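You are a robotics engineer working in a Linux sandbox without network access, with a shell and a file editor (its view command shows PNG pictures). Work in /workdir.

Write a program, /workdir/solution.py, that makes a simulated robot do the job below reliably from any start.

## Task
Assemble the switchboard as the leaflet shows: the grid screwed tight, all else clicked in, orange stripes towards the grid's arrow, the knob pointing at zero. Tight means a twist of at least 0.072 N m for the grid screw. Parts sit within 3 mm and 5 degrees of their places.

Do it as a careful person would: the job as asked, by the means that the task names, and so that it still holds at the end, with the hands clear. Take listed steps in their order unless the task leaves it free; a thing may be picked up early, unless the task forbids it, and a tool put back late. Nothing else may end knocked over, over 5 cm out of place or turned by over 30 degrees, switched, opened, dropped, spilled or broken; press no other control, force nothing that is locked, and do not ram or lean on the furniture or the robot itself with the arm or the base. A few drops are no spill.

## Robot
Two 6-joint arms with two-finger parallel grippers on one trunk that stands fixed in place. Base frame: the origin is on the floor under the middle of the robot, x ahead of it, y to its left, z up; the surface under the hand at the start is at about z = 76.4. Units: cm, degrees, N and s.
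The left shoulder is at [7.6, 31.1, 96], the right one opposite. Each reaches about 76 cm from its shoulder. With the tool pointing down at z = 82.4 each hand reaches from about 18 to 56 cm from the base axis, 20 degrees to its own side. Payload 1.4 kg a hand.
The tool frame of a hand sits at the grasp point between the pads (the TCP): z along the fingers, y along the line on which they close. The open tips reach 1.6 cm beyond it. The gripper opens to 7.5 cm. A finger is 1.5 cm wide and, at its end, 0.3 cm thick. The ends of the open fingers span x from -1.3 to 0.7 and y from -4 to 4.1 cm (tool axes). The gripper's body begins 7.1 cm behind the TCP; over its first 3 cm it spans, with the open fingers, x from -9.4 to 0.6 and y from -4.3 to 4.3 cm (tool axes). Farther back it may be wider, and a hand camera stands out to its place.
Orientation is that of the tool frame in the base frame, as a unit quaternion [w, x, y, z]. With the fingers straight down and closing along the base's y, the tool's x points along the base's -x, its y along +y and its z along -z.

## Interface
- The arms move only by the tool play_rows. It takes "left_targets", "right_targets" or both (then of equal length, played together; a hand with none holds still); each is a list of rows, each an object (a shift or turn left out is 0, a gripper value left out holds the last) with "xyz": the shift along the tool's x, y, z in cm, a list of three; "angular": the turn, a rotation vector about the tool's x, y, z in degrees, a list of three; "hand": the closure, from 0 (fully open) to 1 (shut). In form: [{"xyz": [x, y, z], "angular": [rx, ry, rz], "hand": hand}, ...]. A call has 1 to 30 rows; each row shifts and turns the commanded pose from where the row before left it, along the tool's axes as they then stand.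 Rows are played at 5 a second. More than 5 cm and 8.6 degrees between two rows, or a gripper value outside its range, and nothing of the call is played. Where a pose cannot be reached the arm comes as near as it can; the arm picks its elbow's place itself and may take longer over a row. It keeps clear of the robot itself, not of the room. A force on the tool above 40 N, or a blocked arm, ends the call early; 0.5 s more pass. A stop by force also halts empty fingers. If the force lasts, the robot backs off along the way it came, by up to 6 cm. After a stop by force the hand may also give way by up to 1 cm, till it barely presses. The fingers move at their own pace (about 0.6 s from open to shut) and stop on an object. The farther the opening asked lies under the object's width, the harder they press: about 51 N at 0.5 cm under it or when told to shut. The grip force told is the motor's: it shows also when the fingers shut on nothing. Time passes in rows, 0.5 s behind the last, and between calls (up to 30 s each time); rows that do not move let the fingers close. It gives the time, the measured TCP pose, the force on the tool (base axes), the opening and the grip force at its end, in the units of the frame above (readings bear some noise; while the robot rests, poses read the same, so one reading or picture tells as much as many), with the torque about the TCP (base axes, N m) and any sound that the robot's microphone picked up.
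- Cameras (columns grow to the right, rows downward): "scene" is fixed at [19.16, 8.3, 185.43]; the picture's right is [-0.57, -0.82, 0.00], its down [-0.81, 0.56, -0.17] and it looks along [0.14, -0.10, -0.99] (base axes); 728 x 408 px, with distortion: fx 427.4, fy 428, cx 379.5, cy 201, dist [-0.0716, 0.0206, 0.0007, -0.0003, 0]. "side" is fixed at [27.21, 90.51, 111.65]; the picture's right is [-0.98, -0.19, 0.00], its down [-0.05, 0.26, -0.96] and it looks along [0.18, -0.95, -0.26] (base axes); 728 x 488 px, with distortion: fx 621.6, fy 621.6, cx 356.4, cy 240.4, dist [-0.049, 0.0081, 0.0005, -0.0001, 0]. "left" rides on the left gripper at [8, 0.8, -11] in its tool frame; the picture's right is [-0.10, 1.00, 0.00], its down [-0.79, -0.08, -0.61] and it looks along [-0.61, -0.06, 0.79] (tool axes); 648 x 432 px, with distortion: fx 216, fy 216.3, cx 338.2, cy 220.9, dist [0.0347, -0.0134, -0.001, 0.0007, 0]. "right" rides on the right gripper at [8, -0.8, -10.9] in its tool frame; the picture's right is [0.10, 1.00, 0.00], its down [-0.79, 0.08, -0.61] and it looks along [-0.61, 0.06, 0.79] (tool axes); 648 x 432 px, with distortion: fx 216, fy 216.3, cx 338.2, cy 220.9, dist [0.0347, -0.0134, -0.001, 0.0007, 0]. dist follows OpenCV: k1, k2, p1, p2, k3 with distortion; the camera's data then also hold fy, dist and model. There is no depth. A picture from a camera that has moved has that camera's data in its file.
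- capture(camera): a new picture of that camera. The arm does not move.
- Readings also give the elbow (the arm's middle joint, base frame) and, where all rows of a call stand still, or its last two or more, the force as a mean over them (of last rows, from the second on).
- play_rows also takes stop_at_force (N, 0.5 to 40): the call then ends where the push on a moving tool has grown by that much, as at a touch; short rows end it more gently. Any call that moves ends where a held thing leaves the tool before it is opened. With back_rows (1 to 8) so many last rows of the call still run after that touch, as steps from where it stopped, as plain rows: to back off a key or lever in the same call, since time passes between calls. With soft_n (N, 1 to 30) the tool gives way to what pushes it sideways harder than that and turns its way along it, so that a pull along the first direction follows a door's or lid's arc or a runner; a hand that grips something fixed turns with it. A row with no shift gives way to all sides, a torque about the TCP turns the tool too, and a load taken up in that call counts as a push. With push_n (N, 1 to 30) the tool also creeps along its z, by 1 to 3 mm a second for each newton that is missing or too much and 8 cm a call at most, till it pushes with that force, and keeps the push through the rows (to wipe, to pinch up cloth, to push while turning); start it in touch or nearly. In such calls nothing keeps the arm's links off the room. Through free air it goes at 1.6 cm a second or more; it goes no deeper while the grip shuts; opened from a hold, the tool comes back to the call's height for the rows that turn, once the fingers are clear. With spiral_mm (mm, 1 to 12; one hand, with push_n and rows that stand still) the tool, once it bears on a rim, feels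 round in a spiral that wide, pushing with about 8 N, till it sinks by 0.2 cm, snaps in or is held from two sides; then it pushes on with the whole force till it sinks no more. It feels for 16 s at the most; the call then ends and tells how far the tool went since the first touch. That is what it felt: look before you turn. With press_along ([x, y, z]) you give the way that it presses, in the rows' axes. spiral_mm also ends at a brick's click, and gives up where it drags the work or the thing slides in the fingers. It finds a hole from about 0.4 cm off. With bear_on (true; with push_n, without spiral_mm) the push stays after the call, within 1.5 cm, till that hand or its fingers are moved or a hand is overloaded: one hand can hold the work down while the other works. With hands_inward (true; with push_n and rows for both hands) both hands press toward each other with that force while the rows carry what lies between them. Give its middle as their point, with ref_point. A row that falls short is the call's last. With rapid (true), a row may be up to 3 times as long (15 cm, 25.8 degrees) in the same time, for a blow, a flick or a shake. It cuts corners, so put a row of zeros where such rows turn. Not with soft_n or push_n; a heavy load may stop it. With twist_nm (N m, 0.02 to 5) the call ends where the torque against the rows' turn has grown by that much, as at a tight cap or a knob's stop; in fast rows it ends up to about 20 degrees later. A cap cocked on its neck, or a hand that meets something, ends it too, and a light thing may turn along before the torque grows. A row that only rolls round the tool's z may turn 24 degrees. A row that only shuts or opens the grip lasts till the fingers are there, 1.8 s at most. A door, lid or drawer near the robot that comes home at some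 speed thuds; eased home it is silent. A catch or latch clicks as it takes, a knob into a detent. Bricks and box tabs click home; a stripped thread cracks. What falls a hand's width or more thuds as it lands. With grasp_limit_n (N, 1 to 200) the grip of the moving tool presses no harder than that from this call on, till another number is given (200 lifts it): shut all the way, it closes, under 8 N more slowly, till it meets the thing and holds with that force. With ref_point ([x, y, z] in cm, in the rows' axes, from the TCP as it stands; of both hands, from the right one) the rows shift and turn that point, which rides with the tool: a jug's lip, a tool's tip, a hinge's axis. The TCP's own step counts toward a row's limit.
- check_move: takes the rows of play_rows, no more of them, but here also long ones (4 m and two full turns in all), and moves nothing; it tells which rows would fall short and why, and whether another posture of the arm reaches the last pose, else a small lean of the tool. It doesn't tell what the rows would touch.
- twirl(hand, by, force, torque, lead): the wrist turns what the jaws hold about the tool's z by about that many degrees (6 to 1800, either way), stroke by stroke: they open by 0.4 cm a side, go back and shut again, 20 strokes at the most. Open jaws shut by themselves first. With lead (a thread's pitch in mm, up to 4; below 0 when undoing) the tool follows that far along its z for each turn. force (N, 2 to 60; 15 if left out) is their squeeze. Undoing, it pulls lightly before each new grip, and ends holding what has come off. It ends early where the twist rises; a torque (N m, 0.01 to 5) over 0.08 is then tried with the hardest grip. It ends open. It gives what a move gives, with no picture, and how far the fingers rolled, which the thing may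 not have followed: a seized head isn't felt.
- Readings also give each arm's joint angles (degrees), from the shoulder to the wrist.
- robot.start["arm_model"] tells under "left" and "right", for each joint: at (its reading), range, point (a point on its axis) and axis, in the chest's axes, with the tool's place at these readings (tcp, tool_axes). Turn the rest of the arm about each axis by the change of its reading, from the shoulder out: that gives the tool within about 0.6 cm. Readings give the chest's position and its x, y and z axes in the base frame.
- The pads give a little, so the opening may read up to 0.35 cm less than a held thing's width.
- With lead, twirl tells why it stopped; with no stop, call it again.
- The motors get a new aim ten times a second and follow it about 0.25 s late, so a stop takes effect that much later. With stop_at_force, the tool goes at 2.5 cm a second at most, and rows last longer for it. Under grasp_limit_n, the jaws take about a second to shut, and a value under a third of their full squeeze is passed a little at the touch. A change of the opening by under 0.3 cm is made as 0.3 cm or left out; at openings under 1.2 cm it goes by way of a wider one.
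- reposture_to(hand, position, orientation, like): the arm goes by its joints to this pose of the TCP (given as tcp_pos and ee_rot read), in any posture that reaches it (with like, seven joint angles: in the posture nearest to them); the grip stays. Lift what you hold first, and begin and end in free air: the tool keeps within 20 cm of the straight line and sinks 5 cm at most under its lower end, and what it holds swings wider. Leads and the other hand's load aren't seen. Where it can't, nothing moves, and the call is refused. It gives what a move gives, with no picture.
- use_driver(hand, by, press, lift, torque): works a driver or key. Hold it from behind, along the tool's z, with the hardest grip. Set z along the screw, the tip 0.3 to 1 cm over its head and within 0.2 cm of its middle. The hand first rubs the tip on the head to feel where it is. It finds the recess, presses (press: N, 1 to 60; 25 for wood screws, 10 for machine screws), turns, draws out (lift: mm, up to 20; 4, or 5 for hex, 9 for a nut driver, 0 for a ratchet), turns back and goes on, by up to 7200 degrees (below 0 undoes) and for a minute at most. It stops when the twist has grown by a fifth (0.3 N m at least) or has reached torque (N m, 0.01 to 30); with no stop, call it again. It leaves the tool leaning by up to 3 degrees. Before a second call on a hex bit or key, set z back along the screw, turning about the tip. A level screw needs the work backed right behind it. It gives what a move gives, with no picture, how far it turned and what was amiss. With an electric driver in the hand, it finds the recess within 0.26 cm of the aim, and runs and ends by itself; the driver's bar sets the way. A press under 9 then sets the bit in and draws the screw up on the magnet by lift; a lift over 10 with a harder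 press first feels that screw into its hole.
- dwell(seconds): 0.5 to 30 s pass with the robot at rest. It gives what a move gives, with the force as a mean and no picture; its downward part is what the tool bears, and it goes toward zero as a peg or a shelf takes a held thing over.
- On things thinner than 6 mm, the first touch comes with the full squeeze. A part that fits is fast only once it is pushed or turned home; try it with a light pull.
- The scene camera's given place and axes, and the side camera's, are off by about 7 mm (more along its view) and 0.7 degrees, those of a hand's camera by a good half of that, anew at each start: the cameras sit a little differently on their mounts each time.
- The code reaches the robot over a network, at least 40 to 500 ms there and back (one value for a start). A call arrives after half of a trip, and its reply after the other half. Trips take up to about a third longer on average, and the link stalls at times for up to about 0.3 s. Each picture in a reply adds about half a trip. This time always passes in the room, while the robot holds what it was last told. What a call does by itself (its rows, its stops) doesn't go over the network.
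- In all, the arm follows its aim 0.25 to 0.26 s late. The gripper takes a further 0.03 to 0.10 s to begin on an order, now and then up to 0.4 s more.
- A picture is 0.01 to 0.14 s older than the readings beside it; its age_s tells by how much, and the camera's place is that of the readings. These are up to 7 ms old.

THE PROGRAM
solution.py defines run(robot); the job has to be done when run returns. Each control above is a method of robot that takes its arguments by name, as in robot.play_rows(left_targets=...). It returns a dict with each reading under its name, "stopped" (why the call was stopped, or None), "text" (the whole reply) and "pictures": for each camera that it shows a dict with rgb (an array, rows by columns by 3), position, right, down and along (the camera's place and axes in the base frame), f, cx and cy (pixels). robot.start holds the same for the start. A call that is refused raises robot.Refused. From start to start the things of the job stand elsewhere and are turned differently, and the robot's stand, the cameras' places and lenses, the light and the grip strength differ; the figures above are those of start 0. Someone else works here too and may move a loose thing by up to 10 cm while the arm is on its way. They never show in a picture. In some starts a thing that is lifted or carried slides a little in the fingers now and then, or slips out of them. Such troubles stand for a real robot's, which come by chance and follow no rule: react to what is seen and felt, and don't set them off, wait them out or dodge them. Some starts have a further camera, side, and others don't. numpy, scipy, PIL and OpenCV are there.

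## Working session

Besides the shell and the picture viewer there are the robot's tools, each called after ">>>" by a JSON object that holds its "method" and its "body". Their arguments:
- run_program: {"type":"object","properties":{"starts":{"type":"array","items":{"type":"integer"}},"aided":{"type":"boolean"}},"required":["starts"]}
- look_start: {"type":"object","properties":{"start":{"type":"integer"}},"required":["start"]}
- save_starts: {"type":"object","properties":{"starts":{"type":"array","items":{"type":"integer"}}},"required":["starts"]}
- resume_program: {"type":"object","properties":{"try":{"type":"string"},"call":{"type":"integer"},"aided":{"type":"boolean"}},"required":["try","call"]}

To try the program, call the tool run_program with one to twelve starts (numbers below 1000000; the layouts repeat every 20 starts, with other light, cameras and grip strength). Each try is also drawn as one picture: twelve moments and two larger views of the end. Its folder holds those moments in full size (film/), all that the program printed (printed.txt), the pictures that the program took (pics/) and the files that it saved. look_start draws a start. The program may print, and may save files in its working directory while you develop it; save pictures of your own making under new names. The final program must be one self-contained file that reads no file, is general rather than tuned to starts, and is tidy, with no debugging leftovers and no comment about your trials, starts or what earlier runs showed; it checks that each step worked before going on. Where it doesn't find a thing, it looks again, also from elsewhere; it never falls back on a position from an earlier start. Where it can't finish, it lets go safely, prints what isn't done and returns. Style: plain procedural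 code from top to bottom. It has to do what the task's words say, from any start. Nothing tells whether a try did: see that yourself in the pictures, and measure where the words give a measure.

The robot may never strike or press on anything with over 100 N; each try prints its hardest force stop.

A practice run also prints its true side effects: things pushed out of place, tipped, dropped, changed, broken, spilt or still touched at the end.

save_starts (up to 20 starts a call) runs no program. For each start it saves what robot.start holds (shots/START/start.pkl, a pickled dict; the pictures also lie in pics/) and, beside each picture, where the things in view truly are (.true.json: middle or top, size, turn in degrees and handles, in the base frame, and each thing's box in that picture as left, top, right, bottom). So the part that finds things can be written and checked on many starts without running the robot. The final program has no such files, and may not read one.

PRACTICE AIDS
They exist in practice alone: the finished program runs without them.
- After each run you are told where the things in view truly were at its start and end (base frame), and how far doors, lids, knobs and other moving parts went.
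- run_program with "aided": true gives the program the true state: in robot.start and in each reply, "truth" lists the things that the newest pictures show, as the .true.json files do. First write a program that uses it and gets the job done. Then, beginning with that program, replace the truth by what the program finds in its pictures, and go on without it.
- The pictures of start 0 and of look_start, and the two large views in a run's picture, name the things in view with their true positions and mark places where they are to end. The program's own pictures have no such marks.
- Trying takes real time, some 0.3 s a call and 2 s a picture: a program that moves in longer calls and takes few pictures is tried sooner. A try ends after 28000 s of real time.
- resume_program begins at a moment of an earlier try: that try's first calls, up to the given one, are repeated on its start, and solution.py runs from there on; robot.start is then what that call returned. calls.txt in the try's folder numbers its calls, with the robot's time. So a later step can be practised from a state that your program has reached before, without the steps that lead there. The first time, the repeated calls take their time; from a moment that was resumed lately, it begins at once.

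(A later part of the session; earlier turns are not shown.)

```bash
cd /workdir; cat src/k_work.py
```

```text
# ---------------------------------------------------------------- taking parts and putting them home

# How high over its seat a part is when it begins to enter, and how high when it is in but not yet pressed home.
ENTRIES = dict(grid=(0.5, 0.2), screw=(0.72, 0.5), knob=(0.8, 0.45), plate=(1.9, 0.5),
               **{kind: (1.4, 1.08) for kind in sum(LOOKALIKES, ())})

# How high over its underside a part is where it is pressed to click it in.
TOPS = dict(rocker=3.0, indicator=3.1, fuse=3.13, socket=2.7, regulator=2.7, knob=1.57, plate=2.8)

# Where a part is tried, one after the other, along the hand's x and y from its seat: a cross, which has another
# turn (degrees) and size in each round.
TAPS = np.array([(0, 0, 0), (1, 0, 0), (-1, 0, 0), (0, 1, 0), (0, -1, 0), (0, 0, 0)])
CROSSES = ((0, 0.13), (45, 0.18), (20, 0.09), (65, 0.24), (45, 0.12), (0, 0.22))

# The degrees by which a joint of the wrist gives way to 1 N on a lever of 1 cm.
WRIST_GIVE = 0.047

# How often a part may fail, and after how many seconds of the job nothing is tried again.
MOST_FAILURES, PATIENCE = 8, 3000


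def out_of_time():
    return world.reply["time"] > PATIENCE


def seat_of(part):
    return part.base.pose @ part.seat


def locate(part):
    """Make sure where a loose part is and how it lies, searching for it if need be. A find that does not bear a
    closer look is a dud, and the search goes on elsewhere."""
    near, part.duds = middle_of(part), []
    found = not part.lost and inspect(part)
    while not found and len(part.duds) < 4 and not out_of_time() and seek([part], near):
        found = inspect(part)
        part.duds.append(middle_of(part))
    part.lost, part.duds = not found, []
    if not found:
        part.pose = shifted(part.pose, near - middle_of(part))
    return found


def box_share(view):
    """How many edge points of the box and its contents the picture should show, and the share of them that it does."""
    return overall(view.shares[part] for part in family(things_of("box")[0]) if part in view.shares)


def box_shows(view):
    count, share = box_share(view)
    return count >= 30 and share > 0.42


def find_box():
    box = things_of("box")[0]
    for _ in range(2):
        if seek([box], middle_of(box)) and box_shows(look_at(middle_of(box), 24)):
            return True
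    lose(box)
    return False


def take(part, plan):
    """Come to the part with an eye on it, grip it and lift it. Tells whether it is held as planned."""
    hand, planned = plan.hand, part.pose

    def aim(share):
        moved, tool = twist_between(planned, part.pose, plan.centre), part.pose @ plan.grip
        if joint_room(joints_for(hand, tool)) < 0.5 or part.kind == "screw" and norm(moved[3:]) > 10:
            tool = shifted(planned @ plan.grip, moved[:3])
        return shifted(tool, share * plan.away)

    def come(share):
        if not settle(hand, aim(share), 0.2, 2) or not sight(hand, part):
            return False
        moved = twist_between(planned, part.pose, plan.centre)
        return (norm(moved[:3]) < 0.9 and norm(moved[3:]) < (30 if part.kind == "screw" else 14)
                and (share < 1 or not plan.home or faces_right(part, world.view)))

    if not travel(hand, aim(1), plan.opening):
        part.misses += [(hand, aim(0))] * 2
        return False
    if not (come(1) and come(0.35) and slide(hand, aim(0), step=0.5) and settle(hand, aim(0), 0.06, 2)):
        slide(hand, shifted(planned @ plan.grip, plan.away))
        return False
    anyhow = part.kind == "screw" and not plan.home
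    for force in (6, 200) if anyhow else (200,):
        set_opening(hand, 0, grasp_limit_n=force)
    tool = tool_of(hand)
    if not (0.15 < hand.width < 1.8 if anyhow else abs(hand.width - plan.width + 0.07) < 0.35):
        set_opening(hand, plan.opening)
        slide(hand, shifted(tool, plan.away), step=1.5)
        return False
    slip = twist_between(inv(plan.grip), inv(tool) @ part.pose, plan.centre) * (1, 0, 1, 0, 1, 0)
    set_holder(part, hand)
    part.grip, hand.held_width = nudged(plan.hold, slip, carry(plan.hold, plan.centre)), hand.width
    put(part, tool @ part.grip, (0.07, 0.03, 0.07, 0.8, 1.5, 1.0))
    slide(hand, shifted(tool, plan.away), step=0.8)
    return not let_fall(hand) and (part.kind == "screw" or sight(hand, part))


def let_go(hand, opening):
    """Open the fingers and rise; the part stays where it is."""
    if hand.held is not None:
        set_holder(hand.held, None)
    set_opening(hand, opening)
    slide(hand, shifted(tool_of(hand), 1.2 * UP), shifted(tool_of(hand), 3.5 * UP), step=1.2)


def set_down(part, plan, origin):
    """Put a held part where the plan says, or else back where it came from, and let it come to rest."""
    hand = plan.hand
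    tool, rest = (origin @ plan.grip, origin) if plan.release is None else (plan.release, plan.rest)
    floor = carry(rest, part.shape.corners)[:, 2].min()
    if travel(hand, shifted(tool, 3.5 * UP)):
        look(hand)
        lowest = carry(tool @ part.grip, part.shape.corners)[:, 2].min()
        tool = shifted(tool, max(floor - lowest + 0.04, -0.3 * (part.kind != "screw")) * UP)
        slide(hand, shifted(tool, 0.8 * UP), step=1.0)
        settle(hand, shifted(tool, 0.8 * UP), 0.15, 1)
        slide(hand, tool, step=0.4)
    elif hand.held is not None:
        press(hand, 3, 6)
    if hand.held is not None:
        let_go(hand, min(hand.held_width + 1.2, FULL_OPENING))
        put(part, rest, np.array([0.4, 0.4, 0.05, 1, 1, 5]))


def disturb(amount=0.2):
    """The work is touched and may shift."""
    box, grid = things_of("box", "grid")
    loosen(box, amount * LEVEL)
    loosen(grid, 0.05 * LEVEL * (grid.host is not None))


def press(hand, force, seconds=1.2):
    """Push lightly straight down."""
    disturb()
    play(hand, [{}] * round(5 * seconds), push_n=force, press_along=(-tool_of(hand)[2, :3]).tolist())


def bear_down(hand, clicks):
    """Push ever harder on what the hand touches till it clicks, then ease off. The soft wrist is braced against
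    each push, or it would give way and shove the box aside."""
    joints, start, braced = hand.joints, tool_of(hand), 0
    for force in (10, 19, 30, 3):
        if force > 3 and world.clicks > clicks:
            continue
        frames = arm_pose(joints - np.outer(np.linspace(braced, max(force - 4, 0), 4), WRIST_GIVE * wrist_levers(joints)))
        braced = max(force - 4, 0)
        going = play(hand, rows_along(frames) + [{}] * 3, push_n=force, press_along=(-frames[1, 2, :3]).tolist())
        for _ in range(8):
            if going and force == 30 and world.clicks == clicks and hand.force[2] < 35:
                going = play(hand, [dict(xyz=(-0.1 * frames[-1, 2, :3]).tolist())] + [{}] * 2)
        if not going:
            break
    disturb(0.25 + norm((tool_of(hand) - start)[:2, 3]))


def over_seat(part, plan, height):
    """The tool pose that holds a part so high over its seat."""
    return shifted(seat_of(part) @ plan.spin, height * UP) @ inv(part.grip)


def height_over_seat(part, plan):
    """How high a held part still is; the arm bends a little under a push, which its readings do not show."""
    return (middle_of(part) - carry(seat_of(part), part.shape.middle))[2] + 0.03 * max(plan.hand.force[2], 0)


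def feel_tip(screw, plan):
    """Touch the grid beside the hole with a screw's tip, which tells how far it stands out of the fingers."""
    hand = plan.hand
    slide(hand, shifted(tool_of(hand), screw.base.pose[:3, 0]))
    press(hand, 4)
    screw.pose = shifted(screw.pose, np.clip(ENTRIES["screw"][0] - height_over_seat(screw, plan), -0.6, 0.6) * UP)
    screw.grip = inv(tool_of(hand)) @ screw.pose
    slide(hand, shifted(tool_of(hand), 0.8 * UP))


def line_up(part, plan):
    """Bring a held part right over its seat. Tells whether both showed and the grip still allows it to go in."""
    hand, entry, box = plan.hand, ENTRIES[part.kind][0], root_host(part.base)
    aim = functools.partial(over_seat, part, plan)

    def in_sight(least=30):
        shown = not let_fall(hand) and sight(hand, part)
        if box_share(world.view)[0] >= least and not box_shows(world.view):
            lose(box)
        return shown and not box.lost

    # A large part hides its seat, so it first stands a little aside.
    aside = unit(aim(0)[:3, 0] * (1, 1, 0)) * (part.shape.radius > 6)
    outlooks = poses(aim(entry + 3)[:3, 3] - np.outer((5, 2.5, 0), aside), aim(0)[:3, :3])
    handy = (joint_room(joints_for(hand, outlooks)) > 2) & (clearance(hand, outlooks, hand.width, obstacles(), part, 3) > 0.8)
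    if not travel(hand, outlooks[np.argmax(handy | [0, 0, 1])]) or not in_sight():
        return False
    if not slide(hand, aim(entry + 2.2), aim(entry + 0.7)):
        return False
    if part.kind == "screw":
        feel_tip(part, plan)
    for index in range(4):
        if not settle(hand, aim(entry + 0.4), 0.08, 2) or not in_sight(200 if aside.any() else 30):
            return False
        miss = twist_between(part.pose, shifted(seat_of(part) @ plan.spin, (entry + 0.4) * UP))
        if norm(miss[:2]) < (0.06, 0.13, 0.15, 0)[index] and norm(miss[3:]) < (5 if part.kind == "screw" else 0.8):
            break
    lowest = aim(0.1)
    return (joint_room(joints_for(hand, lowest)) > 0 and norm(miss[:2]) < 0.25
            and clearance(hand, lowest[None], hand.width, obstacles(part))[0] > -0.15)


def lower_in(part, plan):
    """Lower a part lightly into its seat. Where it stands on the rim, lift it and try a little to each side,
    since sliding it would drag the box along. Tells whether it has entered."""
    hand, (entry, inside) = plan.hand, ENTRIES[part.kind]
    angle, size = CROSSES[part.rounds % len(CROSSES)]
    part.rounds += 1
    taps = TAPS @ turn((0, 0, angle)).T * size * (1.5 if part.kind == "screw" else 1)
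    for tap in taps - (0.06 * (part.kind in LOOKALIKES[0] + ("screw",)), 0, 0):
        above = over_seat(part, plan, entry + 0.3 if part.kind != "plate" else 1.1)
        above = shifted(above, turn((0, 0, yaw_of(above))) @ tap + part.base.pose[:3, :3] @ part.favour)
        if not settle(hand, above, 0.07, 3) or let_fall(hand):
            return False
        slide(hand, shifted(above, -0.45 * UP), step=0.25)
        press(hand, 4, 1.6)
        if height_over_seat(part, plan) < inside:
            return True
        inside = max(inside, min(height_over_seat(part, plan), entry + 0.3) - 0.3)
        slide(hand, shifted(tool_of(hand), 0.6 * UP))
    return False


def pressing_pose(hand, axes, place):
    """A tool pose that has the fingertips on the place, turned from these axes till the wrist is over it if it can be."""
    for share in (1, 0.75, 0.5, 0.25, 0):
        upright = turn(share * turn_vector(turn_onto(-axes @ (4.4, 0, 21), UP))) @ axes
        tool = pose(place - upright @ (0.08 + np.clip(-8 * upright[2, 0], -0.52, 0.52), 0, 1.62), upright)
        tools = np.array([shifted(tool, 0.5 * UP), shifted(tool, 3.5 * UP)])
        if (joint_room(joints_for(hand, tools)) > 5).all() and (clearance(hand, tools, 1.4, obstacles()) > 0.1).all():
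            break
    return tool


def click_in(part, hand):
    """Press with the fingertips on a part that stands in its seat, in its middle and then to either side;
    tells whether it has clicked."""
    clicks, axes, opening = world.clicks, tool_of(hand)[:3, :3], 1.4 * (part.kind == "regulator")
    along = np.array({"knob": (0.4, 0, 0), "plate": (0, 3.5, 0), "regulator": (0.8, 0, 0)}.get(part.kind, (1.1, 0, 0)))
    for side in (0, 1, -1):
        if not (box_shows(look(hand)) or find_box()):
            return False
        above = shifted(pressing_pose(hand, axes, carry(seat_of(part), side * along + TOPS[part.kind] * UP)),
                        (max(ENTRIES[part.kind][1], 0.8) + 0.2) * UP)
        if norm(tool_of(hand)[:3, 3] - above[:3, 3]) > 7 and not travel(hand, shifted(above, 2 * UP)):
            return False
        set_opening(hand, opening, grasp_limit_n=200)
        slide(hand, shifted(above, UP), above, step=1.5)
        settle(hand, above, 0.1, 2)
        press(hand, 4, 1.6)
        bear_down(hand, clicks)
        slide(hand, shifted(tool_of(hand), 1.2 * UP), shifted(tool_of(hand), 3 * UP), step=1.2)
        if world.clicks > clicks:
            return True
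    return False


def off_seat(part):
    """Look from two sides how a part lies that was let go in its seat: its distance from there, and its turn."""
    put(part, seat_of(part), (0.3, 0.3, 0.3, 3, 3, 1.5))
    views = []
    for _ in range(2):
        views.append(look_at(middle_of(part), 15 + part.shape.radius, views))
    miss = twist_between(seat_of(part), part.pose, part.shape.middle)
    return (norm(miss[:3]), norm(miss[3:])) if all(part not in view.missed for view in views) else (np.inf, np.inf)


def stand_up(screw, plan):
    """A screw that went in aslant may be jammed and jump out when it is let go: take back half its lean under
    a light push. Its tip is drawn back a little meanwhile, since the push has bent it forward."""
    tool, swing = tool_of(plan.hand), turn_vector(turn_onto(plan.spin[:3, 2], UP)) / 2
    if norm(swing) > 2.5:
        upright = nudged(tool, np.r_[0, 0, 0, seat_of(screw)[:3, :3] @ swing], screw.pose[:3, 3] - 1.3 * UP)
        slide(plan.hand, upright, swing=1.4, push_n=4, press_along=(-tool[2, :3]).tolist())
        press(plan.hand, 4, 0.6)


def make_fast(part, plan, clicks):
    """Let go of a part that has entered its seat, and press it home if it is of a kind that clicks. A narrow module
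    tips easily and the knob turns, so these are first pressed while the fingers keep them straight. A part that has
    wedged is squeezed straight and pressed again; pulling it out would lift the box. Tells whether it is home."""
    hand, grip, opening = plan.hand, inv(part.grip), loose_opening(plan.width)
    if part.kind in LOOKALIKES[0] + ("knob",):
        bear_down(hand, clicks)
    if part.kind == "screw":
        stand_up(part, plan)
    height = np.clip(height_over_seat(part, plan), 0, 1)
    let_go(hand, opening)
    part.host, part.seat = part.base, part.seat @ flat(0, 0, 0, yaw_of(plan.spin))
    put(part, shifted(seat_of(part), height * UP), UNSEATED)
    for _ in range(3):
        if part.kind == "screw" or part.kind in TOPS and (world.clicks > clicks or click_in(part, hand)):
            break
        distance, angle = off_seat(part)
        if part.kind == "grid" and distance < 0.25 and angle < 1.6:
            break
        if part.kind == "grid" or distance > 1.2 or angle > 15 or not box_shows(look(hand)):
            return False
        tool = shifted(seat_of(part), max(middle_of(part)[2] - carry(seat_of(part), part.shape.middle)[2], 0) * UP) @ grip
        if not (travel(hand, shifted(tool, 3 * UP), opening + 0.5) and slide(hand, tool, step=0.7) and settle(hand, tool)):
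            return False
        set_opening(hand, 0, grasp_limit_n=200)
        press(hand, 4)
        bear_down(hand, clicks)
        let_go(hand, opening)
    else:
        world.undone.append("the %s stands in its seat but was not heard to click" % part.kind)
    put(part, seat_of(part), SEATED)
    return True


def put_home(part, plan):
    """Seat a held part and let go of it; tells whether it sits there."""
    hand, box, clicks = plan.hand, root_host(part.base), world.clicks
    for _ in range(3):
        if box.lost and not find_box():
            return False
        if line_up(part, plan):
            if lower_in(part, plan):
                return make_fast(part, plan, clicks)
            slide(hand, shifted(tool_of(hand), 2 * UP), step=0.8)
        elif not box.lost:
            return False
        if let_fall(hand) or hand.held is None:
            return False
        loosen(part, (0.1, 0.02, 0.1, 1, 4, 1))
    return False


def fit_part(part):
    """Get a part into its seat, by way of other places where it lies awkwardly or is out of reach."""
    failures, part.misses, part.rounds = 0, [], 0
    for attempt in range(13):
        if part.base.lost and not find_box() or not locate(part):
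            failures += 3
        else:
            plan, origin = plan_move(part, seat_of(part), 0.5 * failures, max(attempt - failures - 1, 0)), part.pose
            taken = plan is not None and take(part, plan)
            if taken and plan.home and put_home(part, plan):
                return True
            if plan is not None and not taken:
                part.misses.append((plan.hand, origin @ plan.grip))
            part.host = None
            failures += not taken or plan.home
            if part.holder is not None:
                set_down(part, plan, origin)
        if failures > MOST_FAILURES or failures and out_of_time():
            break
    return False


# ---------------------------------------------------------------- turning the screws

# Kinds of stroke: degrees a row, degrees in all, newtons of bearing down, and the twist (N m) that ends it.
QUARTER, RUNNING, FIRM, PROOF = (7.5, 90, 5, 0.12), (8, 360, 5, 0.12), (2.5, 45, 9, 0.17), (2.5, 25, 9, 0.12)

# The opening with which the fingers come down round a screw's head, even where it leans.
HEAD_OPENING = 3.0


def screw_grip(place, yaw, pitch):
    """The tool pose that has the fingertips round a screw's head, just over the grid."""
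    return pointing(place + 0.05 * UP, yaw, pitch) @ flat(-0.1 - pitch / 45, 0, -1.62) @ flat(0, 0, -pitch / 130)


def best_stroke(place):
    """The hand, its pitch and the yaws from and to which it can turn the screw farthest in one go."""
    yaws, offers = np.arange(200.0, -200, -5), []
    for hand, pitch in itertools.product(world.hands, (0, 7, 14, 21)):
        tools = screw_grip(place, yaws + yaw_towards(hand, place), pitch)
        joints = joints_for(hand, tools)
        free = (joint_room(joints) > 3) & (np.abs(joints[:, 5]) < 108) & (np.abs(yaws) < 150)
        free &= clearance(hand, tools, HEAD_OPENING, obstacles(*things_of("screw"))) > -0.05
        first, last = np.flatnonzero(np.diff(free)).reshape(-1, 2).T
        offers += [(5 * (b - a) - 1.5 * abs(pitch - 7) - 10 * hand.parked - norm(place - hand.shoulder[:3, 3]), hand, pitch,
                    *(yaws[[a + 1, b]] + yaw_towards(hand, place))) for a, b in zip(first, last) if b - a > 8]
    return max(offers, key=lambda offer: offer[0], default=None)


def yaw_towards(hand, place):
    return np.degrees(np.arctan2(*(place - hand.shoulder[:3, 3])[1::-1]))


def turn_stroke(screw, hand, pitch, first, last, stroke, home):
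    """Grip the head, bear down on it so that the box stays put, and turn it; then let go and turn back.
    Tells whether the twist rose as far as the stroke asks, or None if the head was not there."""
    step, reach, force, twist = stroke
    yaws = np.arange(first, max(last, first - reach) - 0.01, -step)
    for depth in (0, 0.15):
        settle(hand, screw_grip(mouth_of(screw) - depth * UP, first, pitch), 0.07, 3)
        set_opening(hand, 0, grasp_limit_n=200)
        if 0.5 < hand.width < 1.1:
            break
        set_opening(hand, HEAD_OPENING)
    stiff, turned = None, 0
    if hand.width < 1.1:
        press(hand, force, 0.6)
        start, mouth = tool_of(hand), mouth_of(screw)
        tools = screw_grip(np.linspace(mouth, home if stroke is RUNNING else mouth, len(yaws)), yaws, pitch)
        tools[:, 2, 3] = start[2, 3]
        slide(hand, *tools[1:], swing=8.4, push_n=force, press_along=(-start[2, :3]).tolist(), twist_nm=twist)
        stiff, turned = "torque grew" in world.stop, (yaw_of(start) - yaw_of(tool_of(hand)) + 20) % 360 - 20
        screw.turned += turned
        set_opening(hand, HEAD_OPENING)
    yaws = np.linspace(first - turned, first, 2 + int(abs(turned) / 8))
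    slide(hand, shifted(tool_of(hand), UP), *screw_grip(mouth_of(screw) + UP, yaws, pitch)[1:], swing=8.4)
    return stiff


def mouth_of(screw):
    return carry(seat_of(screw), (0, 0, ENTRIES["screw"][0]))


def run_in(screw):
    """Turn the screw with the fingertips till it seats, pull it up firmly, and prove that it then resists.
    A pinch only takes out the lean towards a finger, so some strokes are quarter turns: these stand up a screw
    that has missed its thread. Tells whether it resists, or None if it was not to be found."""
    home, offer, stroke = mouth_of(screw), best_stroke(mouth_of(screw)), QUARTER
    if offer is None:
        return False
    _, hand, pitch, first, last = offer
    if not travel(hand, screw_grip(home + 3 * UP, first, pitch), HEAD_OPENING):
        return False
    for index in range(13 + int(7 * 360 / (first - last))):
        loosen(root_host(screw), 0.2 * LEVEL)
        stiff = turn_stroke(screw, hand, pitch, first, last, stroke, home) if box_shows(look(hand)) else None
        if stiff is None or stiff and stroke is PROOF:
            return stiff
        onward = QUARTER if index == 0 or index % 4 == 3 else RUNNING
        stroke = PROOF if stroke is FIRM else FIRM if stiff and screw.turned > 4.5 * 360 else onward
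    return False


def tighten(screw):
    """Tells whether the screw has been pulled tight. One that is not in its hole is fetched again."""
    screw.turned = 0
    for attempt in range(7):
        turned = screw.turned
        tight = (attempt == 0 or find_box()) and run_in(screw)
        if tight:
            return True
        if out_of_time():
            break
        if tight is None and attempt > 0 and screw.turned == turned:
            screw.host, screw.lost, screw.turned = None, True, 0
            if not fit_part(screw):
                break
    return False
```

```bash
cd /workdir; cat src/i_look.py src/l_run.py; cat dev/t120.py; cat dev/live.py
```

```text
# ---------------------------------------------------------------- looking at things, and looking for them

LEVEL = np.array([1, 1, 0.1, 0.3, 0.3, 6])
SLIDE = np.array([0.8, 0.8, 0, 0, 0, 4])
SEATED = np.array([0.05, 0.05, 0.03, 0.3, 0.3, 0.5])
UNSEATED = np.array([0.12, 0.12, 0.25, 2, 2, 0.8])
SLIP = np.array([0.8, 0.04, 0.5, 1.5, 7, 1.5])
LOOKALIKES = (("rocker", "indicator", "fuse"), ("socket", "regulator"))
FAINT = 0.3
OVERVIEW = ((0, 4), (-2, 27), (-12, -8), (-8, -28), (8, -18))


def things_of(*kinds):
    return [thing for thing in world.things if thing.kind in kinds]


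def find_board(views):
    """The pose of the rectangle of the board's size that is the most wood-coloured against its surroundings."""
    x, y = np.meshgrid(np.arange(-5, 95, 0.5), np.arange(-75, 75, 0.5), indexing="ij")
    points, yellows, counts = np.stack([x, y, np.full_like(x, BOARD_Z)], -1), 0, 0.2
    for view in views:
        colour, rays = np.log(sample(view.rgb, project(view, points)) + 6), points - view.pose[:3, 3]
        shown, yellow = in_picture(view, carry(inv(view.pose), points)), colour[..., 1] - colour[..., 2]
        if len(views) > 1:
            unhidden = cast(view.robot, view.pose[:3, 3], rays.reshape(-1, 3))[0] > 1
            shown &= (unit(rays)[..., 2] < -0.4) & unhidden.reshape(x.shape)
        cloth = np.percentile(yellow[shown], 25) if len(views) == 1 else TONES[2 * PAINT["cloth"], 2]
        yellows, counts = yellows + shown * (np.clip(yellow - cloth, 0, 0.24) - 0.12), counts + shown
    x_near, y_near = np.meshgrid(*[np.arange(-46, 46.1, 0.5)] * 2, indexing="ij")
    best = []
    for yaw in np.arange(-20, 20.1, 0.5):
        along = np.stack([x_near, y_near], -1) @ turn((0, 0, yaw))[:2, :2]
        out = (np.abs(along) - SHAPES["board"].high[:2]).max(-1)
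        mask = np.clip(-out, -0.5, 0.5) * np.where(out > -3, out < 2.5, 0.15)
        score = cv2.filter2D(np.float32(yellows / counts), -1, np.float32(mask), borderType=cv2.BORDER_CONSTANT)
        best.append((score.max(), x.ravel()[score.argmax()], y.ravel()[score.argmax()], BOARD_Z, yaw))
    score, *place = max(best)
    return flat(*place) if score > 25 else None


def found_share(view, group):
    """Fit a group of things to the picture: for each the count of edge points and the share of them that was found."""
    return dict(zip(group, zip(*fit_things(view, group)))) if group else {}


def overall(shares):
    count, share = np.reshape(list(shares), (-1, 2)).T
    return count.sum(), count @ share / max(count.sum(), 1)


def fit_afresh(view, group):
    """Fit a group that shows poorly, as it is and as if it had slid more and more, and keep the best, or none.
    In the fingers a part slides sooner than it tips, and one that shows faintly may well be as it was."""
    memory, outcomes, root = remember(), [], group[0]
    for slack in (0, 0.4, 1, 2.4)[:3 + (root.holder is not None)]:
        restore(memory)
        if root.holder is None:
            loosen(root, slack * (SLIDE if root.kind in ("board", "box") else 0.8 * LEVEL))
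        else:
            loosen(root, SLIP * np.repeat((min(slack, 1), slack ** 2 / 6), 3))
        for part in group[1:]:
            loosen(part, 0.12 * slack * LEVEL)
        shares = found_share(view, group)
        outcomes.append((overall(shares.values())[1] - 0.13 * np.sqrt(slack), shares, remember()))
        if outcomes[-1][0] > 0.66:
            break
    score, shares, state = max(outcomes, key=lambda outcome: outcome[0])
    if score <= 0.42:
        restore(memory)
        faint = root.holder is not None and outcomes[0][0] > FAINT
        return {thing: (count, share * faint) for thing, (count, share) in outcomes[0][1].items()}
    restore(state)
    return shares


def agreement(view, groups):
    """The mean share of edges found, over the groups at rest that show well; None unless there are several."""
    counts = [overall(view.shares[thing] for thing in group) for group in groups if group[0].holder is None]
    shares = [share for count, share in counts if count >= 30]
    return np.mean(shares) if len(shares) > 1 else None


def doubt_arm(view, groups, memory):
    """Where most things show off their places at once, try whether the arm's error has been misjudged instead.

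    Returns the state from before the picture, with more doubt of the arm if that explains the picture."""
    before, shares, after = agreement(view, groups), view.shares, remember()
    view.all_off = before is not None and before < 0.5
    for slack in (0.25, 0.6) if view.all_off else ():
        restore(memory)
        world.doubt[view.hand.slot, view.hand.slot] += np.diag((slack * ERROR_DOUBT) ** 2)
        doubtful, view.shares = remember(), found_share(view, list(shares))
        if (agreement(view, groups) or 0) > max(0.6, before + 0.2):
            return doubtful
    restore(after)
    view.shares = shares
    return memory


def refine(view, ignore=()):
    """Refine all poses by a picture. view.seen and view.missed list what showed as it should, and what did not."""
    things = [thing for thing in scenery(ignore)[:-3]
              if thing.holder in (None, view.hand) and thing.kind not in ("driver", "screw")]
    groups = [[thing for thing in family(root) if thing in things] for root in things if root.host is None]
    for root, *_ in groups:
        loosen(root, 0.015 * LEVEL if root.holder is None else 0.06 * SLIP)
    memory, view.shares = remember(), found_share(view, things)
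    memory = doubt_arm(view, groups, memory)
    counts = [overall(view.shares[thing] for thing in group) for group in groups]
    poor = [(count, group) for group, (count, share) in zip(groups, counts) if count >= 8 and share < 0.64
            or any(view.shares[thing][0] > 150 and view.shares[thing][1] < 0.6 for thing in group)]
    if poor:
        restore(memory)
        view.shares.update(found_share(view, [thing for thing in things if not any(thing in group for _, group in poor)]))
    for count, group in sorted(poor, key=lambda each: -each[0]):
        if count >= 45 or group[0].holder is not None:
            view.shares.update(fit_afresh(view, group))
    view.seen = [thing for thing, (count, share) in view.shares.items() if count >= 8 and share > 0.38]
    view.missed = [thing for thing, (count, share) in view.shares.items() if count >= 30 and share <= 0.38]


def look(hand, ignore=()):
    """Take a picture and refine by it. If all seems off, the arm may still have been settling: look once more."""
    view = take_view(hand)
    memory = remember()
    refine(view, ignore)
    if view.all_off:
        restore(memory)
        play(hand, [{}] * 3)
        view = take_view(hand)
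        refine(view, ignore)
    return view


def look_at(point, distance, earlier=(), ignore=()):
    """Bring a camera to where it sees the point, unlike the earlier views if it can, and look."""
    lines, offers = [unit(point - view.pose[:3, 3]) for view in earlier], []
    for hand in world.hands:
        cost, tool = viewpoint(hand, point, distance, lines)
        cost += 0.8 * hand.parked + norm(point - hand.shoulder[:3, 3]) / 12 + 5 * (hand.held is not None)
        offers.append((cost, hand, tool))
    _, hand, tool = min(offers, key=lambda offer: offer[0])
    if tool is not None:
        travel(hand, tool, None if hand.held else FULL_OPENING)
    view = look(hand, ignore)
    balance(view)
    return view


def whole(thing):
    """A thing and all that sits in it, as one body."""
    parts = family(thing)
    shape = thing.shape if len(parts) == 1 else solid(*[
        piece(carry(inv(thing.pose) @ part.pose, each.corners), list(PAINTS)[each.paint])
        for part in parts for each in part.shape.pieces])
    return Record(kind=thing.kind, shape=shape, thing=thing)


def take_find(thing, offer):
    """Box and plate look the same either way round; they count as facing the way they did."""
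    flip = thing.kind in ("box", "plate") and offer.pose[:3, 0] @ thing.pose[:3, 0] < 0
    put(thing, offer.pose @ flat(0, 0, 0, 180 * flip), 0.7 * pose_doubts(offer))
    if thing.kind == "driver":
        thing.shape = offer.shape = DRIVER_WITH_BERTH


def find_in(views, things):
    """Search the pictures for those of the things that are lost, the large ones first."""
    fineness = dict(tones=[STEEL]) if things[0].kind == "screw" else dict(stride=2)
    evidences = [evidence(view, scenery(), **fineness) for view in views]
    for kinds in (["box"], ["grid"], ["plate"], ["driver"], sum(LOOKALIKES, ()), ["knob"], ["screw"]):
        wanted = [whole(thing) for thing in things if thing.lost and thing.kind in kinds]
        if wanted:
            seeds = [seed for seed in seeds_of(wanted, evidences, len(wanted) + 7)
                     if all(norm(seed[:2] - dud[:2]) > wanted[0].shape.radius for dud in wanted[0].thing.duds)]
            for body, offer in search(wanted, evidences, scenery(), seeds):
                take_find(body.thing, offer)
                explain(evidences, offer)
    return not any(thing.lost and thing.kind != "driver" for thing in things)


def lose(thing):
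    for part in family(thing):
        part.lost = True


def seek(things, near=None):
    """Look for things: round a point first, then all over the board, then from close by."""
    board, tiny = world.things[0], things[0].kind == "screw"
    for thing in things:
        lose(thing)
    tours = [([carry(board.pose, (*spot, 0)) for spot in OVERVIEW], 29)] * (not tiny)
    tours += [([carry(board.pose, (x, y, 0)) for y in ys], 20)
              for x, ys in ((14, (10, -6, -22)), (-2, (-30, -14, 2)), (-16, (2, -16, -34)), (6, (20, 34)), (-14, (34, 18)))]
    if near is not None:
        tours = [([near, near], 18 if tiny else 26)] * 2 + tours
    earlier = []
    for points, distance in tours:
        for point in points:
            earlier.append(look_at(point, distance, earlier if point is near else ()))
        if find_in(earlier[-max(len(points), 4):], things):
            return True
    return False


def inspect(thing):
    """Look at a loose thing closely from two sides and settle how it lies. Tells whether it is there."""
    views, middle, body = [], middle_of(thing), whole(thing)
    for _ in range(2):
        views.append(look_at(middle, 14 + body.shape.radius, views, ignore=family(thing)))
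    others, stride = scenery(family(thing)), 1 + (body.shape.radius > 6)
    evidences = [evidence(view, others, window_round(view, middle, body.shape.radius + 2.5), stride) for view in views]
    rivals = [Record(kind=kind, shape=SHAPES[kind]) for kinds in LOOKALIKES if thing.kind in kinds for kind in kinds]
    seeds = [seed for seed in seeds_of([body], evidences, 3 * (thing.kind == "screw")) if norm((seed - middle)[:2]) < 2.8]
    seed = min(seeds, key=lambda seed: norm(seed - middle), default=middle)
    offers = offers_at(seed, rivals or [body], evidences, others, [thing])
    best = max((offer for offer in offers if offer.kind == thing.kind), key=worth, default=None)
    rival = max(offers, key=lambda offer: offer.total * (1 if offer.kind == thing.kind else 0.93), default=None)
    if rival is not None and rival.kind != thing.kind:
        # Two modules have been taken for each other.
        loose = [other for other in things_of(rival.kind) if other.host is None]
        if len(loose) == 1 and rival.share > 0.6:
            take_find(loose[0], rival)
        return False
    if best is None or best.share < 0.45 and best.total < 1.5 * best.covered:
        return False
    take_find(thing, best)
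    return True


def sight(hand, part):
    """Look from where the hand is and refine the poses; tells whether the part shows about where it was thought,
    or is hidden there."""
    world.view = view = look(hand)
    if part.kind != "screw":
        count, share = view.shares.get(part, (np.inf, 0))
        return part in view.seen or count < 8 or part.holder is not None and share > FAINT
    balance(view)
    found = refit_screw(part, view)
    hidden, held = found.covered < 30, part.holder is not None
    if found.share > (0.65 if held else 0.5) and not hidden:
        part.pose, part.grip = found.pose, inv(tool_of(hand)) @ found.pose
    return found.share > 0.25 or hidden or held


def faces_right(part, view):
    """Whether the picture shows the part's markings where they are thought to be, rather than on another side."""
    balance(view)
    evidences = [evidence(view, scenery([part]), window_round(view, middle_of(part), part.shape.radius + 1))]
    totals = [exact_support(Record(shape=part.shape, pose=part.pose @ flat(0, 0, 0, yaw)), evidences)[0]
              for yaw in (0, *(range(20, 341, 20) if part.kind == "knob" else [180]))]
    return part.kind not in VARIANTS or totals[0] > max(totals[1:]) - 10


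def learn_arm(hand, point):
    """Learn how a hand's camera sits, and from pictures of the box near the point how its arm is off."""
    board, box = world.things[:2]
    views = []
    for distance in (25, 22, 24, 20, 26, 23):
        _, tool = viewpoint(hand, point, distance, [unit(point - view.pose[:3, 3]) for view in views])
        if tool is None or not travel(hand, tool, FULL_OPENING):
            continue
        hand.calibrated = hand.calibrated or calibrate_camera(hand)
        if box.lost:
            view = take_view(hand)
            balance(view)
            if find_in([view], [box]):
                put(box, flat(*box.pose[:2, 3], BOARD_Z, yaw_of(box.pose)), (2.5, 2.5, 0.02, 0.05, 0.05, 4))
                fit_things(view, [box])
        views.append(look(hand, [board]))
        if sum(box in view.seen for view in views) >= 3 and hand.calibrated:
            return True
    return False


def get_ready():
    """Find the board and the box, and get to know both arms. Tells whether that has worked."""
    for hand in world.hands:
        park(hand)
    frame = find_board([make_view(world.robot.capture(camera="scene")["pictures"]["scene"])])
    for hand in world.hands:
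        if frame is None:
            travel(hand, pointing((42, 0.3 * hand.shoulder[1, 3], 112), 0, -15), FULL_OPENING)
            frame = find_board([take_view(hand)])
    if frame is None:
        return False
    board, point = add_thing("board", frame, np.zeros(6)), carry(frame, (-5, 0, 0))
    for kind in ("box", "grid", "plate", "driver", "knob", "screw", "screw") + 3 * ("rocker",) + sum(LOOKALIKES, ()):
        add_thing(kind, frame, np.zeros(6)).lost = True
    for hand in sorted(world.hands, key=lambda hand: norm(hand.shoulder[:3, 3] - point)):
        if not learn_arm(hand, point) and not (find_box() and learn_arm(hand, middle_of(world.things[1]))):
            return False
    frame = find_board([look_at(carry(frame, (0, y, 0)), 29, ignore=[board]) for y in (-27, 0, 27)])
    put(board, board.pose if frame is None else frame, (0.6, 0.6, 0.01, 0.03, 0.03, 0.6))
    return True


# ---------------------------------------------------------------- the job

def lay_out_seats():
    """Note for each part what it goes into and where, as the leaflet shows, and which side it favours so as to
< truncated lines 304-378 >
...(p.map(job,J,1)))
# development harness: runs src/*.py with logging, saved pictures and saved states
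import os,sys,time,pickle,functools,traceback,glob,copyreg
os.environ.setdefault('OPENBLAS_NUM_THREADS','1')
import env
from env import *
np.set_printoptions(suppress=True,linewidth=200,precision=2)
env.Thing.__module__='env'
L=Record(depth=0,calls=0,pics=0,truth=[],t=0,cpu=time.process_time(),last='')
def out(*a): print(f"{L.t:5.0f} c{L.calls:<4d}"+'  '*L.depth,*a)
class TimeUp(BaseException): pass
L.until=time.time()+3600*float(os.environ.get('HOURS',1.45))
class Spy:
    def __init__(s,r): s.r=r; s.start=r.start; s.Refused=r.Refused
    def __getattr__(s,k):
        f=getattr(s.r,k)
        def g(**kw):
            if time.time()>L.until: raise TimeUp()
            try: o=f(**kw)
            except s.Refused as e: out('REFUSED',str(e)[:200]); raise
            L.calls+=1; L.t=o.get('time',L.t)
            if 'truth' in o: L.truth=o['truth']
            if k=='capture': L.pics+=1; L.pic=o['pictures'][kw['camera']]
            extra=[l for l in o['text'].split('\n') if l and l!='heard: snap' and 'torque grew' not in l and not l.startswith(('time:','left_','right_','chest','left joints','right joints','stops so far'))]
            if extra and k!='capture': out('said:',' | '.join(extra).replace('; the commanded pose is now the measured one','')[:230])
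            return o
        return g
def nm(t): return t.kind if hasattr(t,'kind') else str(t)
def where(t): return f"{t.kind}{middle_of(t).round(1).tolist()} yaw {yaw_of(t.pose):.0f} tilt {angle_between(t.pose[:3,2],UP):.0f}"+(' LOST' if t.lost else '')
def truth_of(t):
    B=[b for b in truth_bodies(L.truth) if b.kind=='box']; T=[x for x in L.truth if NAMES.get(x['name'])==t.kind]
    if not B or not T or world.things[1].lost: return ''
    M=world.things[1].pose@inv(B[0].pose); c=min(T,key=lambda x:norm(carry(M,x['centre'])-middle_of(t)))
    return f" TRUE d{carry(M,c['centre'])-middle_of(t)} yaw {wrap(c['yaw']+90+yaw_of(M)):.0f} tilt {c['tilt']}"
def audit():
    B=[x for x in L.truth if x['name']=='surface box'] or [x for x in L.truth if x['name']=='module grid']
    if not B: return out('AUDIT no box')
    G=flat(*B[0]['centre'][:2],0,B[0]['yaw']+90); r=[]; want=dict(grid=81.1,screw=80.5,rocker=81.2,indicator=81.05,fuse=81.1,socket=80.9,regulator=81.4,knob=83.15,plate=81.8)
    for t in world.things:
        T=[x for x in L.truth if NAMES.get(x['name'])==t.kind]
        if t.kind not in want: continue
        if not T: r.append(t.kind[:3]+'?'); continue
        s=(t.base.seat@t.seat if t.kind=='knob' else t.seat)[:2,3]*(t.kind!='grid'); c=min(T,key=lambda x:norm(carry(inv(G),x['centre'])[:2]-s))
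        d=carry(inv(G),c['centre'])-np.r_[s,want[t.kind]]; y=0 if t.kind=='screw' else wrap(c['yaw']-B[0]['yaw'],180 if t.kind in('fuse','indicator') else 360)
        if t.kind=='screw' and norm(d)>10: r.append('scr?')
        elif norm(d)>.17 or abs(y)>2 or c['tilt']>1: r.append(f"{t.kind} {d} yaw {y} tilt {c['tilt']}")
    out('AUDIT',*r)
def save(name):
    d={k:v for k,v in world.__dict__.items() if k not in('robot','reply','view')}
    pickle.dump(dict(world=d,calls=L.calls,pics=L.pics),open(name+'.state','wb')); out('== state',name)
def wrapf(name,before=None,after=None,nest=True):
    f=getattr(env,name)
    def g(*a,**k):
        if before: before(*a,**k)
        L.depth+=nest
        try: r=f(*a,**k)
        finally: L.depth-=nest
        if after: after(r,*a,**k)
        return r
    setattr(env,name,g)
def dump_view(v):
    ok,jpg=cv2.imencode('.png',np.asarray(L.pic['rgb'])[...,::-1])
    pickle.dump(dict(png=jpg,pic={k:x for k,x in L.pic.items() if k!='rgb'},pose=v.pose,hand=v.hand.name,tool=tool_of(v.hand),width=v.hand.width,joints=[h.joints for h in world.hands],
        things=[(t.kind,t.pose,t.lost) for t in world.things],before=L.before,shares=[(t.kind,t.holder is not None,*x) for t,x in v.shares.items()],truth=L.truth),open(f'p{L.pics:03d}.pk','wb'))
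def b_look(v,ignore=()):
    L.before=pickle.dumps(dict(world={k:x for k,x in world.__dict__.items() if k not in('robot','reply','view','things')},things=[{k:x for k,x in t.__dict__.items() if k in('kind','pose','slot','grip','lost')}|dict(host=t.host and world.things.index(t.host),holder=t.holder and t.holder.name) for t in world.things],ignore=[world.things.index(t) for t in ignore]))
def a_look(r,v,ignore=()):
    dump_view(v)
    out(f'. p{L.pics}',v.hand.name[0],' '.join(f'{t.kind[:3]}:{n}/{s:.1f}' for t,(n,s) in v.shares.items() if t.holder or (n>=30 and s<.45)),*(['MISSED',*map(nm,v.missed)] if v.missed else []),'ALL OFF'*int(v.all_off))
def a_afresh(r,v,g):
    d=twist_between(L.was,g[0].pose,g[0].shape.middle)
    if norm(d[:3])>.15 or norm(d[3:])>1.5: out('afresh',g[0].kind,d,'%d/%.2f'%overall(r.values()))
def a_plan(p,part,*a):
    if p is None: return out('plan NONE')
    out('plan',p.hand.name,'HOME' if p.home else 'stage',f'cost {p.cost:.1f} tilt {angle_between((part.pose@p.grip)[:3,2],-UP):.0f} hold {angle_between(p.hold[:3,2],-UP):.0f} w{p.width:.1f} open {p.opening:.1f} pad',carry(p.hold,p.centre)[[0,2]],'lean %.0f'%angle_between(p.spin[:3,2],UP),'away',p.away,*([] if p.home else ['rest',p.rest[:3,3],round(angle_between(p.rest[:3,2],UP))]))
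def hook():
    wrapf('refine',before=b_look,after=a_look,nest=False); wrapf('fit_afresh',before=lambda v,g:setattr(L,'was',g[0].pose),after=a_afresh,nest=False)
    wrapf('calibrate_camera',after=lambda r,h:out('calibrate',h.name,r),nest=False)
    wrapf('get_ready',after=lambda r:(out('ready',r,where(world.things[0]),where(world.things[1]),*[f'{h.error[:6]} {h.error[6:12]}' for h in world.hands]),save('ready')))
    wrapf('seek',before=lambda t,near=None:out('seek',*map(nm,t)),after=lambda r,t,near=None:(out('seek ->',r),[out('  ',where(x),truth_of(x)) for x in t]))
    wrapf('inspect',after=lambda r,t:out('inspect',r,where(t),truth_of(t)))
    wrapf('plan_move',after=a_plan)
    wrapf('take',before=lambda t,p:setattr(L,'planned',t.pose),after=lambda r,t,p:out('take',r,'w',p.hand.width,'g',world.reply[p.hand.name+'_grip_force'],*(['slip',twist_between(p.hold,t.grip,p.centre),truth_of(t)] if t.holder else ['moved',twist_between(L.planned,t.pose,p.centre),truth_of(t)])))
    wrapf('slide',after=lambda r,h,*a,**k:r or 'twist_nm' in k or out('slide FAILED',h.name,'room %.0f'%joint_room(joints_for(h,a[-1])),'F',h.force.round()),nest=False)
    wrapf('settle',after=lambda r,h,*a,**k:r or out('settle FAILED','F',h.force.round()),nest=False)
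    wrapf('sight',after=lambda r,h,t:r or out('sight FAILED',t.kind,world.view.shares.get(t)),nest=False)
    wrapf('set_down',after=lambda r,t,*a:out('set_down',where(t)))
    wrapf('line_up',after=lambda r,t,p:out('line_up',r,'off',twist_between(seat_of(t)@p.spin,t.pose),truth_of(t)))
    def b_any(h,*a): L.tool=tool_of(h); L.lev=env.wrist_levers(h.joints)[3:].round(); L.c0=L.calls; L.k0=world.clicks
    def moved(h): d=twist_between(L.tool,tool_of(h),(0,0,1.3)); return 'lev %s drift %.2f bend %.1f F %.0f'%(L.lev,norm(d[:2]),norm(d[3:]),h.force[2])+(' h %.2f'%env.height_over_seat(h.held,Record(hand=h)) if h.held else ' dz %.2f'%d[2])
    wrapf('press',before=b_any,after=lambda r,h,f,*a,**k:(h.held or not 0.5<h.width<1.1) and out('press',f,moved(h)),nest=False)
    wrapf('bear_down',before=b_any,after=lambda r,h,c:out('bear','CLICK' if world.clicks>L.k0 else 'no','calls',L.calls-L.c0,moved(h)),nest=False)
    def screw_truth(tag):
        B=[x for x in L.truth if x['name']=='surface box']; T=[x for x in L.truth if x['name']=='grid screw']; s=L.__dict__.get('screw')
        if not B or not T or s is None: return
        G=flat(*B[0]['centre'][:2],0,B[0]['yaw']+90); w=np.r_[s.seat[:2,3],80.5]; c=min(T,key=lambda x:norm(carry(inv(G),x['centre'])-w)); out('ST',tag,carry(inv(G),c['centre'])-w,c['tilt']); s.bad=c['tilt']>8
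    wrapf('lower_in',after=lambda r,s,p:s.kind=='screw' and (setattr(L,'screw',s),screw_truth('pressed')),nest=False)
    wrapf('let_go',after=lambda r,h,o:(screw_truth('risen'),setattr(L,'screw',None)),nest=False)
    wrapf('put_home',after=lambda r,t,p:out('put_home',r,'off',twist_between(seat_of(t),t.pose),truth_of(t)))
    wrapf('refit_screw',after=lambda r,s,*a:out('refit %.2f cov %.0f'%(r.share,r.covered),twist_between(s.pose,r.pose,(0,0,1.4))),nest=False)
    wrapf('fit_part',before=lambda t:(save('%02d%s'%(L.calls,t.kind)),out('FIT',t.kind)),after=lambda r,t:out('FIT',t.kind,'->',r,'cpu %.0f'%time.process_time()))
    wrapf('tighten',before=lambda t:(save('%02dtighten'%L.calls),out('TIGHTEN')),after=lambda r,t:out('TIGHTEN ->',r,where(world.things[1]),truth_of(t)))
    wrapf('turn_stroke',after=lambda r,s,h,*a:(r is not False or a[3] is not env.RUNNING) and out('turned',a[3],r,'total %.0f'%s.turned,*[(x['centre'][2],x['yaw']) for x in L.truth if x['name'] in('surface box','grid screw')]),nest=False)
    wrapf('off_seat',after=lambda r,t:out('off_seat %.2f %.1f'%r,truth_of(t)))
    wrapf('click_in',after=lambda r,t,h:out('click_in',r,truth_of(t)))
    old=env.exact_support; L.es=[]
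    def es(*a): r=old(*a); L.es.append(r[0]); return r
    env.exact_support=es
    wrapf('faces_right',before=lambda *a:L.es.clear(),after=lambda r,t,v:t.kind in VARIANTS and (not r or L.es[0]-max(L.es[1:])<150) and out('faces',r,'%.0f vs %.0f'%(L.es[0],max(L.es[1:]))),nest=False)
    wrapf('assemble',after=lambda r:(out('RESULT',r),hasattr(world.things[2],'seat') and audit()),nest=False)
    wrapf('best_stroke',after=lambda r,p:out('stroke',*([r[1].name,*np.round(r[2:])] if r else ['NONE'])))
    wrapf('feel_tip',after=lambda r,t,p:out('felt',truth_of(t)))
    wrapf('set_opening',after=lambda r,h,o,**k:screw_truth('opened'),nest=False)
    wrapf('stand_up',after=lambda r,s,p:(out('stood',p.hand.width,'tilt %.1f'%angle_between(s.pose[:3,2],UP)),screw_truth('stood')),nest=False)
    wrapf('travel',after=lambda r,h,*a:r or out('travel FAILED',h.name),nest=False)
env.MOST_FAILURES=5
def start(robot,state=None):
    sys.stdout=open('log.txt','w',buffering=1); hook(); spy=Spy(robot); L.truth=robot.start.get('truth',[])
    if state:
        d=pickle.load(open(state,'rb')); world.__dict__.update(d['world']); world.robot=spy; L.calls,L.pics=d['calls'],d['pics']
        for t in world.things: t.shape=SHAPES[t.kind]; t.duds=[]; t.misses=[]; t.favour=np.zeros(3)
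        for h in world.hands: h.aim=None; h.wide=False
        if not hasattr(world.hands[0],'sightings'):
            for h in world.hands: h.sightings=[]
            for f in sorted(glob.glob(os.path.dirname(state)+'/p*.pk'))[:L.pics]:
                p=pickle.load(open(f,'rb')); k=int(p['hand']=='right'); h=pickle.loads(p['before'])['world']['hands'][k]; world.hands[k].sightings.append((h.read,h.read@h.mounts[-1]))
            for h in world.hands:
                m,h.bias=reckoned_mount(h); h.error[17:20]*=0; h.last_read=None
                h.mount=m@inv(mean_pose(h.mounts))@h.mount if 0 else h.mount
        note(robot.start if 'left_tcp_pos' in robot.start else spy.dwell(seconds=.5))
    return spy
def guarded(f,*a):
    try: f(*a)
    except TimeUp: out('TIME UP'); audit()
    except Exception: traceback.print_exc(file=sys.stdout); sys.__stdout__.write('CRASH\n')
    out('END cpu %.0f pics %d'%(time.process_time(),L.pics))
def keep_going():
    f,t=env.fit_part,env.tighten
    def safe(g,p):
        try: g(p)
        except Exception:
            traceback.print_exc(file=sys.stdout); sys.__stdout__.write('CRASH\n')
            for h in world.hands:
                if h.held: env.let_go(h,3)
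        return True
    env.fit_part=lambda p: safe(f,p) and (p.kind!='grid' or p.host is not None); env.tighten=lambda s: s.host is None or safe(t,s)
def full(robot,tight=True):
    spy=start(robot)
    if not tight: env.tighten=lambda s:True
    keep_going(); guarded(env.run,spy)
def rest(robot,state):
    """resume from a '<call><kind>.state' and do all that is left"""
    spy=start(robot,state); keep_going()
    def go():
        S=things_of('screw'); order=[things_of('grid')[0],*S,*sorted(things_of('rocker'),key=lambda p:-p.seat[1,3]),*[things_of(k)[0] for k in('fuse','indicator','socket','regulator','knob','plate')]]
        for p in order:
            if p.host is None: env.fit_part(p)
            if p is S[1] and 'rocker' not in state and ('screw' in state or 'grid' in state or 'tighten' in state): [env.tighten(s) for s in S]
        for h in world.hands: env.park(h)
        env.look_at(middle_of(world.things[1]),24); audit()
    guarded(go)
def peek(s):
    V=[]
    for _ in range(2): V.append(env.look_at(env.mouth_of(s),15,V))
    out('PEEK',L.pics,getattr(s,'bad',None))
def some(robot,kinds):
    """only one part of each of these kinds (a kind may repeat)"""
    spy=start(robot); keep_going(); f=env.fit_part; kinds=list(kinds); env.tighten=lambda s:True
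    def g(p):
        if p.kind not in kinds: return True
        kinds.remove(p.kind); return f(p)
    env.fit_part=g; guarded(env.run,spy)
START=int(os.getcwd().split('start')[-1]) if 'start' in os.getcwd() else None
def one(robot,state,kind):
    spy=start(robot,state)
    guarded(lambda:env.fit_part(next(t for t in things_of(kind) if t.host is None)))
def leaning(robot,strokes=5):
    """screws are let go askew on purpose; only a few strokes each"""
    spy=start(robot); keep_going(); f=env.fit_part; rng=np.random.default_rng(START)
    env.fit_part=lambda p: f(p) if p.kind in('grid','screw') else True
    low,stand,ts=env.lower_in,env.stand_up,env.turn_stroke
    def lower(part,plan):
        if part.kind!='screw': return low(part,plan)
        h=plan.hand; L.screw=part; a=rng.uniform(0,6.283); d=np.array([np.cos(a),np.sin(a),0])
        env.settle(h,env.over_seat(part,plan,0.95),.05,3); env.slide(h,env.over_seat(part,plan,0.42),step=.2); env.settle(h,env.over_seat(part,plan,0.42),.05,2)
        env.slide(h,shifted(env.over_seat(part,plan,0.42),.2*d),step=.1); return True
    env.lower_in=lower; env.stand_up=lambda s,p:None
    class Enough(Exception): pass
    def state(tag,s):
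        B=[x for x in L.truth if x['name']=='surface box']; T=[x for x in L.truth if x['name']=='grid screw']
        if not B or not T: return out('LEAN',tag,'unseen')
        G=flat(*B[0]['centre'][:2],0,B[0]['yaw']+90); w=np.r_[s.seat[:2,3],80.5]; c=min(T,key=lambda x:norm(carry(inv(G),x['centre'])-w))
        out('LEAN',tag,'p%d'%L.pics,carry(inv(G),c['centre'])-w,c['tilt'],'box',B[0]['centre'][:2],B[0]['yaw'])
    def stroke(s,h,*a):
        state(s.n,s); s.n+=1
        if s.n>strokes: raise Enough
        r=ts(s,h,*a); out('   stroke',a[3][1],r,'%.0f'%s.turned); return r
    env.turn_stroke=stroke
    def tight(s):
        s.n=0; s.turned=0
        try:
            for k in range(2): out('run_in ->',(k==0 or env.find_box()) and env.run_in(s))
        except Enough: pass
        return True
    env.tighten=tight; guarded(env.run,spy)
```

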